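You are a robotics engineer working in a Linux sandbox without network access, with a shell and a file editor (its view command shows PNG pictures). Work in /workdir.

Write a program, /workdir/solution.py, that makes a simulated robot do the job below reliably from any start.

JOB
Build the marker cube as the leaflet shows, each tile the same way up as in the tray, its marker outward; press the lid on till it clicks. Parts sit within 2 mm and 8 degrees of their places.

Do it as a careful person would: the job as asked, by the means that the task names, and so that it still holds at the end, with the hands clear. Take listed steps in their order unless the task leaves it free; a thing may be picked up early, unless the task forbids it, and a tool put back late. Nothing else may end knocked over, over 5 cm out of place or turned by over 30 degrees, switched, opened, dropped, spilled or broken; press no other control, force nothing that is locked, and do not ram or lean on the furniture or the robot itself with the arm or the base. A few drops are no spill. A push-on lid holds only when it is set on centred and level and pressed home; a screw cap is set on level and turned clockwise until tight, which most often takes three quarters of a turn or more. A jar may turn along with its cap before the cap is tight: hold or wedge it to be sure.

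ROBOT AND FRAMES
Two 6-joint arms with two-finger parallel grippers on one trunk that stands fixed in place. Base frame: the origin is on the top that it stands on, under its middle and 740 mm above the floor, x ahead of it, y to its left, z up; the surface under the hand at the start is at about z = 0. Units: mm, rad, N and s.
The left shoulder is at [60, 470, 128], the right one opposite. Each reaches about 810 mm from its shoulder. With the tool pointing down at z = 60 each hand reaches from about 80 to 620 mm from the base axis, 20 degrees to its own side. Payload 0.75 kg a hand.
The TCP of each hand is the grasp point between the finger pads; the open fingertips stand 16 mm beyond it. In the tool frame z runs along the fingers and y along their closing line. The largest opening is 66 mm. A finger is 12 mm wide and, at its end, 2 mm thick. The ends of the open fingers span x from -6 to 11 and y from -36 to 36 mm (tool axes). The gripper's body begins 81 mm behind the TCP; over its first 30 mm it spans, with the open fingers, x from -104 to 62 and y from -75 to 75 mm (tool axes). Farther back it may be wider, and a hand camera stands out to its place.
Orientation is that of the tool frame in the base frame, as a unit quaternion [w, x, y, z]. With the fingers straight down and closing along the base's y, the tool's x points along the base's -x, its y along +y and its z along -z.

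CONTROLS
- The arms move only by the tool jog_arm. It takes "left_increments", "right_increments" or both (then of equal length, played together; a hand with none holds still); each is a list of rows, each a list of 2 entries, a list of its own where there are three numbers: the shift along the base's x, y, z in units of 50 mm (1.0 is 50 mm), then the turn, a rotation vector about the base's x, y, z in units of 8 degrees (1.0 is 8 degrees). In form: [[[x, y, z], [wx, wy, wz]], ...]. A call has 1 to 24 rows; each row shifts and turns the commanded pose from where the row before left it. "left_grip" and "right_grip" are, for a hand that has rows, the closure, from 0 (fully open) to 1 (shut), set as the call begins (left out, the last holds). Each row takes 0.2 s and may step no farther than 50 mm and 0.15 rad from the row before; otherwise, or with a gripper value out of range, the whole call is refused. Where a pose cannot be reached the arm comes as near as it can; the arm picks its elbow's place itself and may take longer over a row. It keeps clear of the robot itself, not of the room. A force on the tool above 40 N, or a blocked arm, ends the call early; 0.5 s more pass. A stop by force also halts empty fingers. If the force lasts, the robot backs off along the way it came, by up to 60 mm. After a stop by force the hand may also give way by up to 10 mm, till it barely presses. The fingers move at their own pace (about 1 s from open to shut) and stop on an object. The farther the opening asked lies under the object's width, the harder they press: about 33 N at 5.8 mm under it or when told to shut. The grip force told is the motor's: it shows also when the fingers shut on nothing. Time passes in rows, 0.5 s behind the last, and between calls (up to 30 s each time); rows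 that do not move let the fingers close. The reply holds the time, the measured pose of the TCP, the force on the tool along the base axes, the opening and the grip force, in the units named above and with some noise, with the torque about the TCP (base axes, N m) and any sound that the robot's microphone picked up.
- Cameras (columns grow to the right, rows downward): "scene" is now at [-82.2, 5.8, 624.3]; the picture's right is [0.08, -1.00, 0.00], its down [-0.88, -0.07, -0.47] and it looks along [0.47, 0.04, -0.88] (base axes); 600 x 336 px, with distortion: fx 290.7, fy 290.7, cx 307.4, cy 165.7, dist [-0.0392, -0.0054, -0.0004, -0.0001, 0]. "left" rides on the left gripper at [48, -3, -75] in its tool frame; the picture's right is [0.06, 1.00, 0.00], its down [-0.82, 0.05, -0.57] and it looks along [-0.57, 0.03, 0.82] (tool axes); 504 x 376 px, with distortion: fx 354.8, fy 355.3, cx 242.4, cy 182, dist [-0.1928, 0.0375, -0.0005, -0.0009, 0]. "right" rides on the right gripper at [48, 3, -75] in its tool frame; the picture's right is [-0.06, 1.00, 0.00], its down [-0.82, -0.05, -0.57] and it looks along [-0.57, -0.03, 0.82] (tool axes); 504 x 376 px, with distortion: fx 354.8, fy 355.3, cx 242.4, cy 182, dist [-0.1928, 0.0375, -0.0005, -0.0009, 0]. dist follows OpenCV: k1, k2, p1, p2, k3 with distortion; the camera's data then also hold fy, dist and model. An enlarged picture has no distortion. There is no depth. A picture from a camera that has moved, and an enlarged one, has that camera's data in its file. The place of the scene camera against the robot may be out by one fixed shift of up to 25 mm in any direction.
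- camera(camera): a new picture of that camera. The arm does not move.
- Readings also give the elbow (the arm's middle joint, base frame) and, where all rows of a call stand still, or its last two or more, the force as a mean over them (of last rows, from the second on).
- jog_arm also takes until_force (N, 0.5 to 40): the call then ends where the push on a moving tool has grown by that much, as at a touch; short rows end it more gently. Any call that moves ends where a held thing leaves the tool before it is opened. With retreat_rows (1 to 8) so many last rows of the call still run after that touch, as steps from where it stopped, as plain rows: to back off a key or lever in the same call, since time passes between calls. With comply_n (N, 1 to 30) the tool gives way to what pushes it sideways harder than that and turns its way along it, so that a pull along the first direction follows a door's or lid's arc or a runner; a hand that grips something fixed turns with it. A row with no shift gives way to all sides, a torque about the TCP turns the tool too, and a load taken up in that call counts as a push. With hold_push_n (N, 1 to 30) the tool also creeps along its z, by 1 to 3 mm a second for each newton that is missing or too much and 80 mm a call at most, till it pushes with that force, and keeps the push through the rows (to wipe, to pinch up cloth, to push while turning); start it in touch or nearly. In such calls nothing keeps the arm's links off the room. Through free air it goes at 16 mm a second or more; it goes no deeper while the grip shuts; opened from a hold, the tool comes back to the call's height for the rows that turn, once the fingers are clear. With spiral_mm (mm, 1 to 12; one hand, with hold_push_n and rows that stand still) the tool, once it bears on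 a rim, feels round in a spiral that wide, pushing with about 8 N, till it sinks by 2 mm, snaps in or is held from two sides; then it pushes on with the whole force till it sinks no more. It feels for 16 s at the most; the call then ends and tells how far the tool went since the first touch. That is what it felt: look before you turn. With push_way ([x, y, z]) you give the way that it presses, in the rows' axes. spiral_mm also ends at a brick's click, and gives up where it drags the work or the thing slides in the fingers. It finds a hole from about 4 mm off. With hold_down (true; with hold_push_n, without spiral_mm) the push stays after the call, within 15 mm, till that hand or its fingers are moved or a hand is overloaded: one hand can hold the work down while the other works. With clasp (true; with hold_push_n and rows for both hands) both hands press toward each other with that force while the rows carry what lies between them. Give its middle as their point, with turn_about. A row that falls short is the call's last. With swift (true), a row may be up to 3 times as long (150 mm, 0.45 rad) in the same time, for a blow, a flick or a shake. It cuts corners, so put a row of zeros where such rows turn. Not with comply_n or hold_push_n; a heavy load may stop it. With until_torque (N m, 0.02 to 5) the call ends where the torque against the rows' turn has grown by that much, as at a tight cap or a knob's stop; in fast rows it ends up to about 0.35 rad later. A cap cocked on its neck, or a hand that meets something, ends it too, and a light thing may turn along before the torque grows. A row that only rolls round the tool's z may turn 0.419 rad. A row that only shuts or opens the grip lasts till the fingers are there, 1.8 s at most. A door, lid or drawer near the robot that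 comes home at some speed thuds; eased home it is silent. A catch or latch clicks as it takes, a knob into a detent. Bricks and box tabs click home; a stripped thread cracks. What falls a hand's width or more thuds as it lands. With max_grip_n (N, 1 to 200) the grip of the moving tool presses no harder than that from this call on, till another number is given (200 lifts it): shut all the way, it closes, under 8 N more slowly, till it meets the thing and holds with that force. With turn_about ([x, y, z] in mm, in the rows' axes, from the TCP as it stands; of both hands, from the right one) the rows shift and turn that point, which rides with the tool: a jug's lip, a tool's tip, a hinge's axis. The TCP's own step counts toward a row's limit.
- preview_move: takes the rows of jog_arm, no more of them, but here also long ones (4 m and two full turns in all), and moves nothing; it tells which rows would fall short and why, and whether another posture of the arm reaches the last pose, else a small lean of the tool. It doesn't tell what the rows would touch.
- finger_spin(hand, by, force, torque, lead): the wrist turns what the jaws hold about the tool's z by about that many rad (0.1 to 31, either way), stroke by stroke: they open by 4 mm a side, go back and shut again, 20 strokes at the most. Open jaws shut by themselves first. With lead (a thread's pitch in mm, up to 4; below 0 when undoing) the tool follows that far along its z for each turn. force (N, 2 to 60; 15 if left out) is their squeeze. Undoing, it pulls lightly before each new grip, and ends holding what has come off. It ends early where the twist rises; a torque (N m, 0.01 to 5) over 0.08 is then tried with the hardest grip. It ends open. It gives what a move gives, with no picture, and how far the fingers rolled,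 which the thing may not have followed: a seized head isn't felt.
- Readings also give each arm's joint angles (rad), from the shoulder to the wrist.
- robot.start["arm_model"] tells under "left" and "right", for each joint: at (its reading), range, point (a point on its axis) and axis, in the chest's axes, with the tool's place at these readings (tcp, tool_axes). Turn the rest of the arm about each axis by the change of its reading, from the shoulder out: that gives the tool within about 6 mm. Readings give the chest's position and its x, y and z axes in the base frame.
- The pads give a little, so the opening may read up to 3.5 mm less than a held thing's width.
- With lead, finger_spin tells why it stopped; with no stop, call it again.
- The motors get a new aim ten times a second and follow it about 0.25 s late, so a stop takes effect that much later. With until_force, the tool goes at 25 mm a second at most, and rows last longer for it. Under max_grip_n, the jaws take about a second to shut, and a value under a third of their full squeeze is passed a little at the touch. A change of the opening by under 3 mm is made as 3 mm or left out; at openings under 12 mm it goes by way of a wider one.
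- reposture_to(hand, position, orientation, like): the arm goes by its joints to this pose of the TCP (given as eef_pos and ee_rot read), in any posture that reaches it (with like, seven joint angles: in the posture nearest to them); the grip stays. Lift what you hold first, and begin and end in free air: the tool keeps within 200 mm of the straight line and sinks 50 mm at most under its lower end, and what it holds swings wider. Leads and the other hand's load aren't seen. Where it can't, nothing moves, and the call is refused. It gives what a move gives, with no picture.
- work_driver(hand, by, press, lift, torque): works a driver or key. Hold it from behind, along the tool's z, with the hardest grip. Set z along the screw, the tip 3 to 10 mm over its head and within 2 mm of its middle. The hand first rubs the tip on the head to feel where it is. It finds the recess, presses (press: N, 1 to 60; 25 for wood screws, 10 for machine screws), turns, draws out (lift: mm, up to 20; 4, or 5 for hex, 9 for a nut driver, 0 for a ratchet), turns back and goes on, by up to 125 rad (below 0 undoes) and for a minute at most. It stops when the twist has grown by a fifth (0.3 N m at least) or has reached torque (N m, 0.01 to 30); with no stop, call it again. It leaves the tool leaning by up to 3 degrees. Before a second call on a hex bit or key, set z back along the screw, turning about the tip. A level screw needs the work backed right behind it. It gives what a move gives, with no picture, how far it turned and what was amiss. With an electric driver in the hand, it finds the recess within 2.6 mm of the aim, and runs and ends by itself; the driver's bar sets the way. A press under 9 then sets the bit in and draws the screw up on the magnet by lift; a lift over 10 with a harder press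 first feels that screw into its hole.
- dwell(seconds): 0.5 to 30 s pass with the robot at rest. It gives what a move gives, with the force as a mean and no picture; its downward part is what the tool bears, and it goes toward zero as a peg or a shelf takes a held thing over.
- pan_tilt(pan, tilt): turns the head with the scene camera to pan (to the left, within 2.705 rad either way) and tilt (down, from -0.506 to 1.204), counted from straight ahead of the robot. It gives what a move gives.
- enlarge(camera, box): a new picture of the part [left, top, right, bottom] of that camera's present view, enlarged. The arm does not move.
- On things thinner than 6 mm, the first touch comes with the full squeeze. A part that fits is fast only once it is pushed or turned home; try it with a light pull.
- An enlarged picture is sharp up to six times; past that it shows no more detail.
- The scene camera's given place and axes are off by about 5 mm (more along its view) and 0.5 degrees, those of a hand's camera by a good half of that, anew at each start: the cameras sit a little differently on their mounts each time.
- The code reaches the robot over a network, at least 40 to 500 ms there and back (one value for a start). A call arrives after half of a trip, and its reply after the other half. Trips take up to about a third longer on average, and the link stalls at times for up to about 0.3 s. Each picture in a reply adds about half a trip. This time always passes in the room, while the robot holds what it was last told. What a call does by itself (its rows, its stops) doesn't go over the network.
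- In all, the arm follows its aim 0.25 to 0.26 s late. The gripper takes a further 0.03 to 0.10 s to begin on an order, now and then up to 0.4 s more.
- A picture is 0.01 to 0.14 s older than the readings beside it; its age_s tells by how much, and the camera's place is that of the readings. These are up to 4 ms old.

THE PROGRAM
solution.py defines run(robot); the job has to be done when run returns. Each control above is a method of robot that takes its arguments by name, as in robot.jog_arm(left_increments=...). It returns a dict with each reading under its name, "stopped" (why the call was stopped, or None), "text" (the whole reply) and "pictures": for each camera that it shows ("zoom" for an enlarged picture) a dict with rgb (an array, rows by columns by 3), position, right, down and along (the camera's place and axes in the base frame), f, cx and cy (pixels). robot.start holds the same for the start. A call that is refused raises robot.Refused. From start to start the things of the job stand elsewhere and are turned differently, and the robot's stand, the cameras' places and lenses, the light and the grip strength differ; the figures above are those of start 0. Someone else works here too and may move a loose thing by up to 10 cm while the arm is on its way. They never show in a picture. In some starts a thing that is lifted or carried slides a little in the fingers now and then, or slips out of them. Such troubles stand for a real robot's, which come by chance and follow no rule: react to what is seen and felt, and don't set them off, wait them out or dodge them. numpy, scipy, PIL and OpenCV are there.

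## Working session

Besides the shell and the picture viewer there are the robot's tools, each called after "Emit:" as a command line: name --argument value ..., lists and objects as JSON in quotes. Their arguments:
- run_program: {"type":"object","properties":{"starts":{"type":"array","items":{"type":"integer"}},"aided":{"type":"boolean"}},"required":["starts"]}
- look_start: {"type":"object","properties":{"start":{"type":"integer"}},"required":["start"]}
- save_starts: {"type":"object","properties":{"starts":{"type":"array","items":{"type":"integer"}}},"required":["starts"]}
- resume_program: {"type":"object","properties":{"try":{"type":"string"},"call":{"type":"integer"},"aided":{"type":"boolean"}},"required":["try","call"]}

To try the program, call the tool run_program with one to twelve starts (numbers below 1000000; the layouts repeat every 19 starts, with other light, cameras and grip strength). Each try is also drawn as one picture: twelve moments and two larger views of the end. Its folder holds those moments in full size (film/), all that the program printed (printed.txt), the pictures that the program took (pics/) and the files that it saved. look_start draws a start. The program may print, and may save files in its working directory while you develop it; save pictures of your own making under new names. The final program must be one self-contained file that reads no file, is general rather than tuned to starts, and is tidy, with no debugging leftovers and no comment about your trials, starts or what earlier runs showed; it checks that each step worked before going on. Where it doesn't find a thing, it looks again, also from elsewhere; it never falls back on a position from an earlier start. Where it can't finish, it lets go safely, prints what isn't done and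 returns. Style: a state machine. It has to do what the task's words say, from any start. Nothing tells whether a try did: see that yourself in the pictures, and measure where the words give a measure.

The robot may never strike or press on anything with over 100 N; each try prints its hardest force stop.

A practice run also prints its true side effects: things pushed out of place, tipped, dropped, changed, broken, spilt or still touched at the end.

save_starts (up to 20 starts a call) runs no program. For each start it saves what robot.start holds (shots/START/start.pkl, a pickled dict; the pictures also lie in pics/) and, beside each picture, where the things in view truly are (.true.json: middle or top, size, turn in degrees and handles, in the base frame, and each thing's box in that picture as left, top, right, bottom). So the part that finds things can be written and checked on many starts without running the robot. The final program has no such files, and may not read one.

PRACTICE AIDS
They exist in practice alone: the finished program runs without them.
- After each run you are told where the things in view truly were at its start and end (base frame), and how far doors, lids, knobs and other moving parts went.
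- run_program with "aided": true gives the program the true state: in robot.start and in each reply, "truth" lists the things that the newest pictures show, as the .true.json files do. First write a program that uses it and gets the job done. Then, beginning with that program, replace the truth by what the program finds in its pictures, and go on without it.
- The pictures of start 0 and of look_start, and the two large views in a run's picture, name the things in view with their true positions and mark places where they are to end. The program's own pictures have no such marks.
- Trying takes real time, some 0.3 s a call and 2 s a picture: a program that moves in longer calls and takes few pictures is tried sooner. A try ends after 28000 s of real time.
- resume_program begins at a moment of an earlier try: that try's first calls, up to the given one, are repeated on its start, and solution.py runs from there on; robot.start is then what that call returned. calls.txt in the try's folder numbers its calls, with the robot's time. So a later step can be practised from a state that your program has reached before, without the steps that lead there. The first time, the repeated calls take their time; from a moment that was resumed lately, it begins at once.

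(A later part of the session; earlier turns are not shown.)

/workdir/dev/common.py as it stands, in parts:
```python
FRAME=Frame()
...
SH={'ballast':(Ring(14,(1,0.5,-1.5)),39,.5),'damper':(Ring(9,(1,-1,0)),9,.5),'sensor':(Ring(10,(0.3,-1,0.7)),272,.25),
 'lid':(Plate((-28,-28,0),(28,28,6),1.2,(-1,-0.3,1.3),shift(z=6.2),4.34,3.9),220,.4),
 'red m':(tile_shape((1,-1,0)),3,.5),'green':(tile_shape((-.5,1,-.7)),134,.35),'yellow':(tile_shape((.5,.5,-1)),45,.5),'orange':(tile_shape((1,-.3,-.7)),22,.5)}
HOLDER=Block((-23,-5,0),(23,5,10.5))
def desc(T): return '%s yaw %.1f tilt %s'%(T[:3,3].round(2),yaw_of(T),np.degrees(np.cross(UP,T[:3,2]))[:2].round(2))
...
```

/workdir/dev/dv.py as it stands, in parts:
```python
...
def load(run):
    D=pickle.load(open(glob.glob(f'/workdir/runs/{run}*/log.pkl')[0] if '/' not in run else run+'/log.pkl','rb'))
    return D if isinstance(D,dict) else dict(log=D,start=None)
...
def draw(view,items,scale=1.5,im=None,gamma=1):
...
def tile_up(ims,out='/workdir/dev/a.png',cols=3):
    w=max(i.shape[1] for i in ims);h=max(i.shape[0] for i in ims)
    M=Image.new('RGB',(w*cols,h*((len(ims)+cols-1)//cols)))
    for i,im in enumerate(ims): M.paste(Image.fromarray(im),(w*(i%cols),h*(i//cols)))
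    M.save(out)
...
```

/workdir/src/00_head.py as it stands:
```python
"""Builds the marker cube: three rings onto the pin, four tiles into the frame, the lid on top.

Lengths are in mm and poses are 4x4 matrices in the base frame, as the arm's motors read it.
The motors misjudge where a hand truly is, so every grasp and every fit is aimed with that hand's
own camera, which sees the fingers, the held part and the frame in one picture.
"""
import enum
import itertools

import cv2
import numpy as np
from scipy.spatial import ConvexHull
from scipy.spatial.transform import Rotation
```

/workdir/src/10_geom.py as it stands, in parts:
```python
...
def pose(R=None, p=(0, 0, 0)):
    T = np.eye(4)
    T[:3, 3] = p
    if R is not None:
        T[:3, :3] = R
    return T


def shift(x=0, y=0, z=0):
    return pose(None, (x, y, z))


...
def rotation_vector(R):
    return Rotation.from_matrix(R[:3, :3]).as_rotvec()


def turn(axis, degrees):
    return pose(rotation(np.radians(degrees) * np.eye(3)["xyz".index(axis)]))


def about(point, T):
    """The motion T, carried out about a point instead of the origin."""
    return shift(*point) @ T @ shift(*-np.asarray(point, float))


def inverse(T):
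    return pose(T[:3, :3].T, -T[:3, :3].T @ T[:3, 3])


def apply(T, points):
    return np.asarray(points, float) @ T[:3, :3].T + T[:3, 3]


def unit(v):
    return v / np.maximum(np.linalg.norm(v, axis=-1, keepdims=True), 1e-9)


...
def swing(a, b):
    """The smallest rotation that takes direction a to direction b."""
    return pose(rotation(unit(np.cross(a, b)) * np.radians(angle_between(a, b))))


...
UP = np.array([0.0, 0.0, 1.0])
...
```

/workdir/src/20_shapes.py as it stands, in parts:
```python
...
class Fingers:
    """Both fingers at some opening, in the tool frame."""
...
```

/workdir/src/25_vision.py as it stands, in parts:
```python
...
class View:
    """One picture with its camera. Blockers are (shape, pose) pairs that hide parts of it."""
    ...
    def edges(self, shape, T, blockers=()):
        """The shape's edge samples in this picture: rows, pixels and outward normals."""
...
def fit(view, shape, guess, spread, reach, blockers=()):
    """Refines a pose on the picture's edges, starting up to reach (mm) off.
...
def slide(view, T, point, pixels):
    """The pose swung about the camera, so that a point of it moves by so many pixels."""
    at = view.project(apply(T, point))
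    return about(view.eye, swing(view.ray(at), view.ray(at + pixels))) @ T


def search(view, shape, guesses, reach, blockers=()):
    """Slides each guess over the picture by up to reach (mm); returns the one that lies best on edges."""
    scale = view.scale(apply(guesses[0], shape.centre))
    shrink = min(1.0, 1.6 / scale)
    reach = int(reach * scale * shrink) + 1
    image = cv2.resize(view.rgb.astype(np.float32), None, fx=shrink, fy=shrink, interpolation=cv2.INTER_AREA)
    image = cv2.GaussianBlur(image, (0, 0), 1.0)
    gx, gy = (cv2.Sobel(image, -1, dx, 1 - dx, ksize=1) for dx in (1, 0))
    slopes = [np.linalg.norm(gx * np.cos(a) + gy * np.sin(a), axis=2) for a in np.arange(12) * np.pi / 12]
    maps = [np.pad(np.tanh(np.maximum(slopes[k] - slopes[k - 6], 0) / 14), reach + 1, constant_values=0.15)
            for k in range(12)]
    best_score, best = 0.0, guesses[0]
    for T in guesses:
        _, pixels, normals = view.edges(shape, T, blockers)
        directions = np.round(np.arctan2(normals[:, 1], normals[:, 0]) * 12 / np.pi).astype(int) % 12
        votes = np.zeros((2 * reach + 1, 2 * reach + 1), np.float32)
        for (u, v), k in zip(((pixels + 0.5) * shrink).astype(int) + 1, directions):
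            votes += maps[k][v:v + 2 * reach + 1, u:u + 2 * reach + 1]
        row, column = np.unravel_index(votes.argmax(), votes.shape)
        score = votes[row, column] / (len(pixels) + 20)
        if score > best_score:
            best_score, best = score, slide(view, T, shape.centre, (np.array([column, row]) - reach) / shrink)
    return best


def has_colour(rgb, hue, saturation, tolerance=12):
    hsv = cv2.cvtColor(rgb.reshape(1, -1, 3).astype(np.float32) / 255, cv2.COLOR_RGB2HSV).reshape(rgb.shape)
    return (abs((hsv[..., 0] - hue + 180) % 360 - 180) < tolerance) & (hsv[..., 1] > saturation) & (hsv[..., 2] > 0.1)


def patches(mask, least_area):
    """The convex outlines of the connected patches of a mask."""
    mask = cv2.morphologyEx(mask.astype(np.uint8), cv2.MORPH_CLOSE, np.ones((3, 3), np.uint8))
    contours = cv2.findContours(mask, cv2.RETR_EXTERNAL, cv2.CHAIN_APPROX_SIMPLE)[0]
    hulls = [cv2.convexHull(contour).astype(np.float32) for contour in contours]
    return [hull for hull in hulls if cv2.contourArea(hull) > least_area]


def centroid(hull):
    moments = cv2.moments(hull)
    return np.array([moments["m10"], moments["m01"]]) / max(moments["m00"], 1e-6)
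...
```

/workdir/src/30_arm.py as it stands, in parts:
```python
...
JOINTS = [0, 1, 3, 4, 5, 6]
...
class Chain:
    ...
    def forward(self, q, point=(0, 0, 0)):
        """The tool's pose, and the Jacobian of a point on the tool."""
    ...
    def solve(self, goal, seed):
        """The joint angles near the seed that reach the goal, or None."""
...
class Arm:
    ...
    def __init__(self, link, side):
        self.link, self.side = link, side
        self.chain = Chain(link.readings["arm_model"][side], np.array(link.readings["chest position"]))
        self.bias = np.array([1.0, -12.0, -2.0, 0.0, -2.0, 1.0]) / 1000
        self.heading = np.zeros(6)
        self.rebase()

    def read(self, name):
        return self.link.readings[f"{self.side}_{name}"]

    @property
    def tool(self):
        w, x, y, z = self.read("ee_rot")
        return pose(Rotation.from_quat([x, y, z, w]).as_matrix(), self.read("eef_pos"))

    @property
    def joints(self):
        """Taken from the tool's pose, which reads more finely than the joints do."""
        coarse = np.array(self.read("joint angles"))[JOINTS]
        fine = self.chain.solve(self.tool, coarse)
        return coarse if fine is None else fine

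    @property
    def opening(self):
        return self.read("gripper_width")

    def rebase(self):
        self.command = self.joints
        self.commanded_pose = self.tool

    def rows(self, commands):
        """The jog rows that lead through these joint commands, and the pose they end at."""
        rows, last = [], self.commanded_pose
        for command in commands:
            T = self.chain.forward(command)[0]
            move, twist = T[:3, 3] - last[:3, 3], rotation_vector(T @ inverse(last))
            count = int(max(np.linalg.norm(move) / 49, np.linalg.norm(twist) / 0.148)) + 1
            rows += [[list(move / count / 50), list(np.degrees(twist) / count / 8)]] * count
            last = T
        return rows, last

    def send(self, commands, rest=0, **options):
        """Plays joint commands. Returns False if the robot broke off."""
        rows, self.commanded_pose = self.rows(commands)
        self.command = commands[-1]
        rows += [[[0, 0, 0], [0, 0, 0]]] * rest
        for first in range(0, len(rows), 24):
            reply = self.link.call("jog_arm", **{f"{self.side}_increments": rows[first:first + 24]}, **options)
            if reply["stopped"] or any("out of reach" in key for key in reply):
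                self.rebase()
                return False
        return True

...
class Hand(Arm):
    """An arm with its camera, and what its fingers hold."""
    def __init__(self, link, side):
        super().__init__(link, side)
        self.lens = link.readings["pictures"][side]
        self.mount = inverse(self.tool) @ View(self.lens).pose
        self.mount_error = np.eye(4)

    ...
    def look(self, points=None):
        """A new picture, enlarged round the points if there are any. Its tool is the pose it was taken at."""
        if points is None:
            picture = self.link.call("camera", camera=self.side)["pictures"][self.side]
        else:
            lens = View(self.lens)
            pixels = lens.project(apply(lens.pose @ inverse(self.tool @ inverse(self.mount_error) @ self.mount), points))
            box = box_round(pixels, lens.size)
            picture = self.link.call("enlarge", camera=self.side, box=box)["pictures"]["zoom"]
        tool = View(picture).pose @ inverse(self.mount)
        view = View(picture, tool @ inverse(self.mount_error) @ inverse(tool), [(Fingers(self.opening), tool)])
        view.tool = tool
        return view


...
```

View /workdir/dev/a.png

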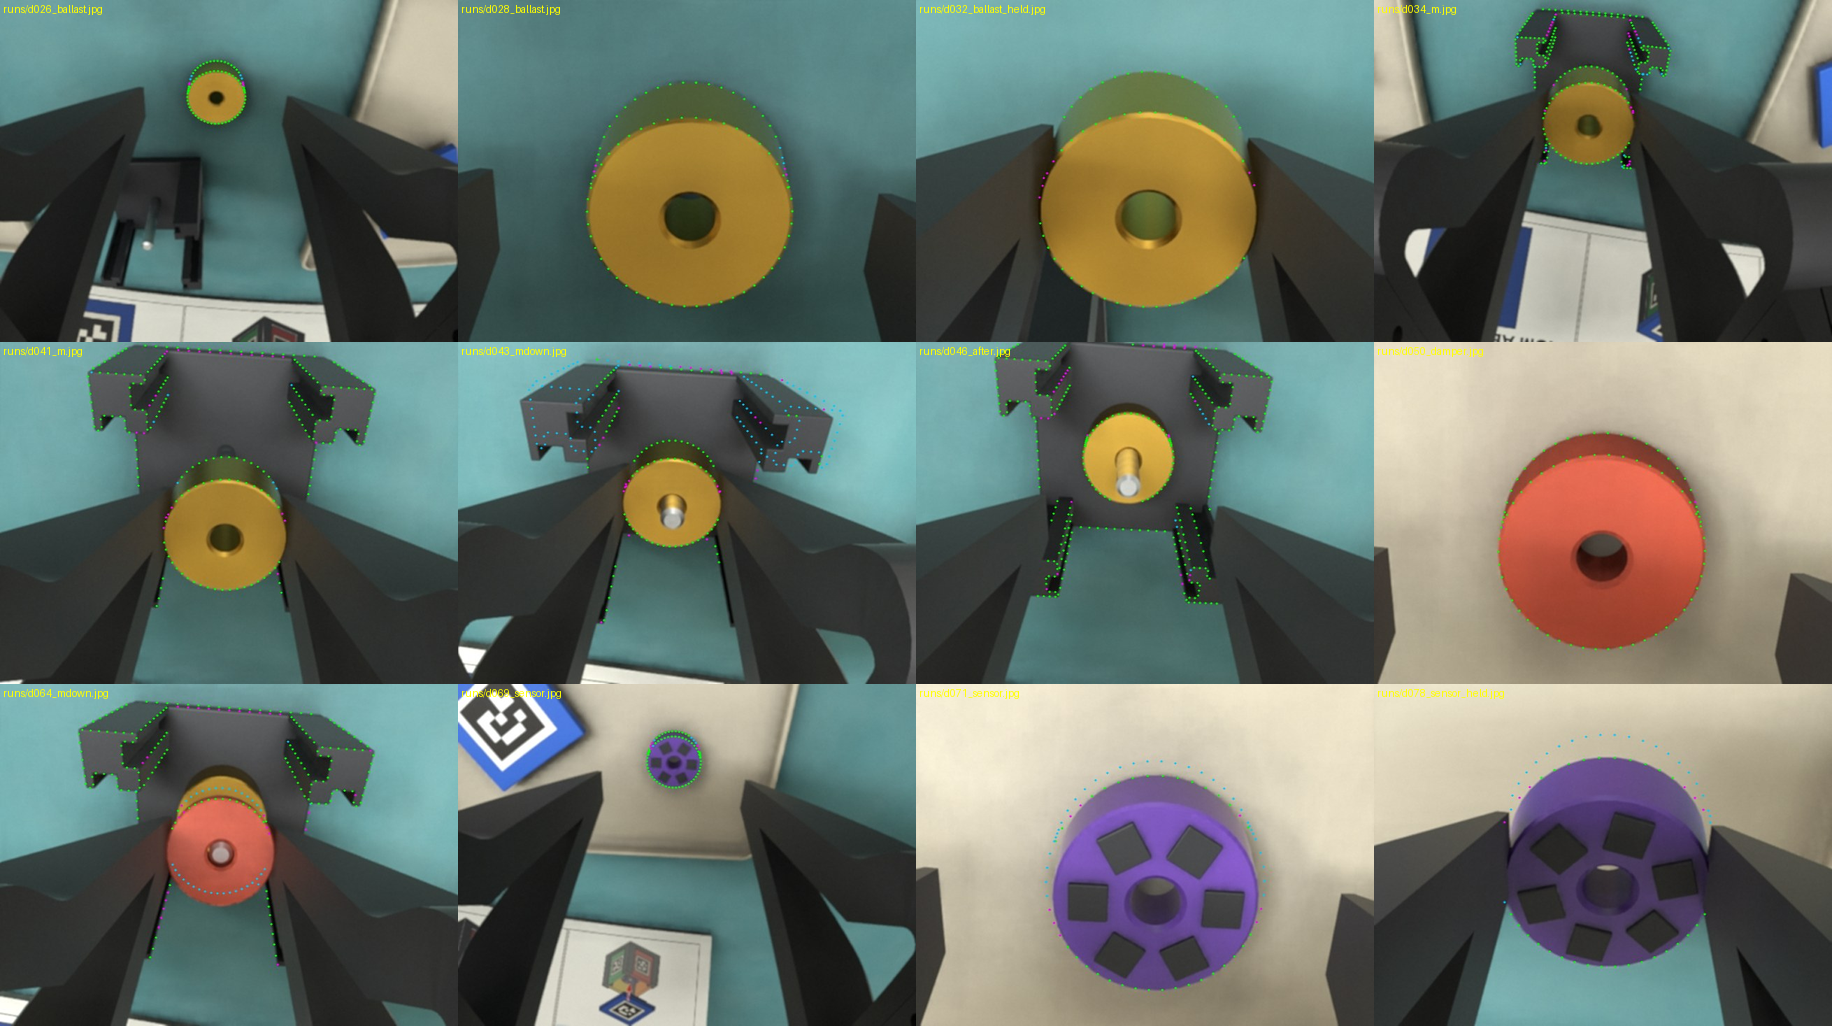

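View /workdir/dev/b.png

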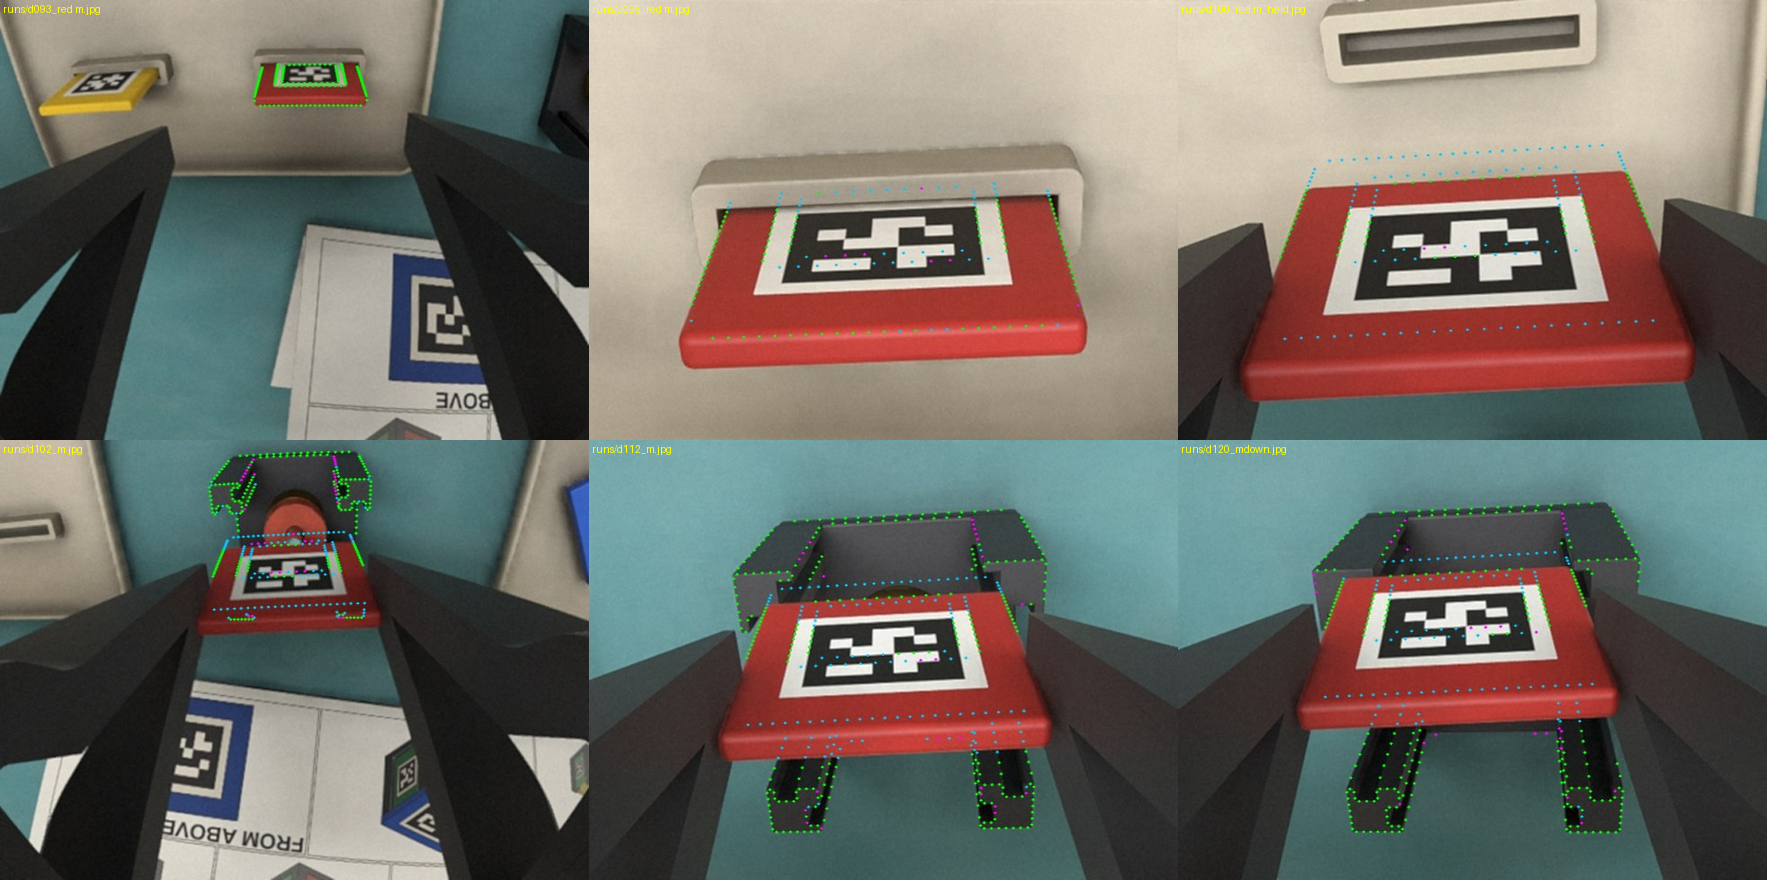

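```bash
cd /workdir
python - <<'E'
s=open('src/25_vision.py').read()
a=s.index("def search("); b=s.index("def has_colour")
s=s[:a]+'''def search(view, shape, guesses, reach, blockers=()):
    """Slides each guess over the picture by up to reach (mm); returns the one that lies best on edges."""
    scale = view.scale(apply(guesses[0], shape.centre))
    shrink = min(1.0, 1.8 / scale)
    reach = int(reach * scale * shrink) + 1
    image = cv2.resize(view.rgb.astype(np.float32), None, fx=shrink, fy=shrink, interpolation=cv2.INTER_AREA)
    gx, gy = (cv2.Sobel(cv2.GaussianBlur(image, (0, 0), 1.0), -1, dx, 1 - dx, ksize=1) for dx in (1, 0))

    @functools.cache
    def response(direction, step):
        c, s = np.cos(direction * np.pi / 12), np.sin(direction * np.pi / 12)
        across, along = gx * c + gy * s, gy * c - gx * s
        if any(step):
            margin = -across @ step - abs(along @ step)
        else:
            margin = np.linalg.norm(across, axis=2) - np.linalg.norm(along, axis=2)
        return np.pad(np.tanh(np.maximum(margin, 0) / 14), reach + 1, constant_values=0.15)

    best_score, best = 0.0, guesses[0]
    for T in guesses:
        rows, pixels, normals = view.edges(shape, T, blockers)
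        directions = np.round(np.arctan2(normals[:, 1], normals[:, 0]) * 12 / np.pi).astype(int)
        directions %= np.where(rows[:, 9:].any(axis=1), 24, 12)
        votes = np.zeros((2 * reach + 1, 2 * reach + 1))
        for (u, v), direction, step in zip(((pixels + 0.5) * shrink).astype(int) + 1, directions, rows[:, 9:]):
            votes += response(direction, tuple(step))[v:v + 2 * reach + 1, u:u + 2 * reach + 1]
        row, column = np.unravel_index(votes.argmax(), votes.shape)
        score = votes[row, column] / (len(pixels) + 20)
        if score > best_score:
            best_score, best = score, slide(view, T, shape.centre, (np.array([column, row]) - reach) / shrink)
    return best


def track(view, shape, guess, reach, degrees, blockers=()):
    """Finds a shape that is within reach (mm) and some degrees of a guess. Returns its pose and quality."""
    sight = unit(apply(guess, shape.centre) - view.eye)
    depths = np.arange(-int(min(reach, 15) / 4), int(min(reach, 15) / 4) + 1) * 4
    turns = (-degrees, 0, degrees) if degrees >= 3 and not isinstance(shape, Ring) else (0,)
    guesses = [shift(*sight * depth) @ about(apply(guess, shape.centre), turn("z", yaw)) @ guess
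               for depth in depths for yaw in turns]
    T = search(view, shape, guesses, reach, blockers)
    T = about(apply(T, shape.centre), swing(unit(apply(T, shape.centre) - view.eye), sight)) @ T
    T = fit(view, shape, T, (4, degrees), 1.6, blockers)[0]
    return fit(view, shape, T, (4, degrees), 0.7, blockers)


'''+s[b:]
open('src/25_vision.py','w').write(s)
s=open('src/00_head.py').read().replace("import enum\n","import enum\nimport functools\n"); open('src/00_head.py','w').write(s)
s=open('src/30_arm.py').read()
s=s.replace('''        self.heading = np.zeros(6)
        self.rebase()
''','''        self.heading = np.zeros(6)
        self.misreading = np.zeros(6)
        self.rebase()
''')
a=s.index("    @property\n    def tool"); b=s.index("    @property\n    def opening")
s=s[:a]+'''    @property
    def read_pose(self):
        w, x, y, z = self.read("ee_rot")
        return pose(Rotation.from_quat([x, y, z, w]).as_matrix(), self.read("eef_pos"))

    @property
    def joints(self):
        """Taken from the tool's pose, which reads more finely than the joints do."""
        coarse = np.array(self.read("joint angles"))[JOINTS]
        fine = self.chain.solve(self.read_pose, coarse)
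        return (coarse if fine is None else fine) + self.misreading

    @property
    def tool(self):
        return self.chain.forward(self.joints)[0]

'''+s[b:]
s=s.replace('''        self.commanded_pose = self.tool
''','''        self.commanded_pose = self.read_pose

    def level(self, T):
        """Corrects the wrist's readings so that a thing seen at T stands upright. Returns its new pose."""
        before, jacobian = self.chain.forward(self.joints)
        step = np.linalg.solve(jacobian[3:, 3:], rotation_vector(swing(T[:3, 2], UP)))
        self.misreading[3:] += step
        self.command[3:] += step
        return self.tool @ inverse(before) @ T
''')
s=s.replace("T = self.chain.forward(command)[0]\n","T = self.chain.forward(command - self.misreading)[0]\n")
s=s.replace("self.command = commands[-1]\n","self.command = commands[-1].copy()\n")
s=s.replace("self.mount = inverse(self.tool) @ View","self.mount = inverse(self.read_pose) @ View")
s=s.replace('''        tool = View(picture).pose @ inverse(self.mount)
        view = View(picture, tool @ inverse(self.mount_error) @ inverse(tool), [(Fingers(self.opening), tool)])
''','''        as_read = View(picture).pose @ inverse(self.mount)
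        tool = self.tool @ inverse(self.read_pose) @ as_read
        view = View(picture, tool @ inverse(self.mount_error) @ inverse(as_read), [(Fingers(self.opening), tool)])
''')
open('src/30_arm.py','w').write(s)
E
cat > dev/t2.py <<'E'
from dv import *
exec(open('common.py').read().split('def desc')[0])
D=load('010'); L=D['log']; ims=[]
for i,name in((70,'sensor'),(77,'sensor'),(94,'red m'),(99,'red m'),(111,'red m'),(119,'red m'),(63,'damper'),(42,'frame'),(27,'ballast')):
    l=L[i]; v=View(l['reply']['pictures']['zoom']); v.pose=l['pose']; v.eye=v.pose[:3,3]; h=l['args']['camera']; v.blockers=[(Fingers(l['last'][h+'_gripper_width']),l['tool'])]
    sh=FRAME if name=='frame' else SH[name][0]; G=l['items'][name=='frame'][1]; t=time.time()
    bl=[(HOLDER,G)] if i==94 else [(SH['ballast'][0],l['items'][0][1])] if name=='frame' else []
    T,q=track(v,sh,G,8,4,bl); print(name,'%.2f %.2fs'%(q,time.time()-t),desc(T), '|', desc(inverse(l['items'][-1][1])@T))
    ims.append(draw(v,[(sh,T,bl)],1.1))
tile_up(ims)
E
cd dev; python t2.py
```

```text
sensor 0.95 0.05s [180.51 231.87   4.63] yaw -0.1 tilt [-1.5   0.95] | [ 2.04  0.23 -5.92] yaw -0.0 tilt [-0.37  8.34]
sensor 0.89 0.04s [180.74 231.04  74.62] yaw -0.4 tilt [-2.59  0.69] | [ 3.28  0.1  -6.07] yaw -0.1 tilt [-1.34 10.46]
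red m 0.93 0.06s [ 176.02 -144.85    7.08] yaw -89.7 tilt [2.79 3.19] | [0.02 0.21 6.96] yaw 0.0 tilt [ 0.41 -0.03]
red m 0.99 0.05s [ 180.34 -145.95   78.41] yaw -90.3 tilt [3.22 2.74] | [-0.03 -0.2  10.79] yaw -0.1 tilt [-1.02  0.12]
red m 0.98 0.06s [148.32  -6.98  68.66] yaw -86.7 tilt [-0.51  8.  ] | [  0.05 -24.63  63.41] yaw -0.1 tilt [-3.98 -2.7 ]
red m 0.98 0.06s [147.51  -9.69  56.87] yaw -86.7 tilt [-1.98  8.41] | [  2.74 -25.62  51.82] yaw -0.1 tilt [-4.49 -4.16]
damper 1.00 0.06s [181.97  -7.88  39.61] yaw 4.4 tilt [ -1.02 -14.41] | [ 0.17  1.26 35.41] yaw 90.5 tilt [17.09 -0.86]
frame 0.92 0.11s [179.77  -7.59   4.19] yaw -86.3 tilt [-1.39  2.82] | [ 0.27  0.63 -0.44] yaw 1.5 tilt [-1.46  1.11]
ballast 0.91 0.04s [106.23  26.4    3.85] yaw -0.0 tilt [-0.87  1.86] | [-0. -0.  0.] yaw 0.0 tilt [-0.  0.]
```

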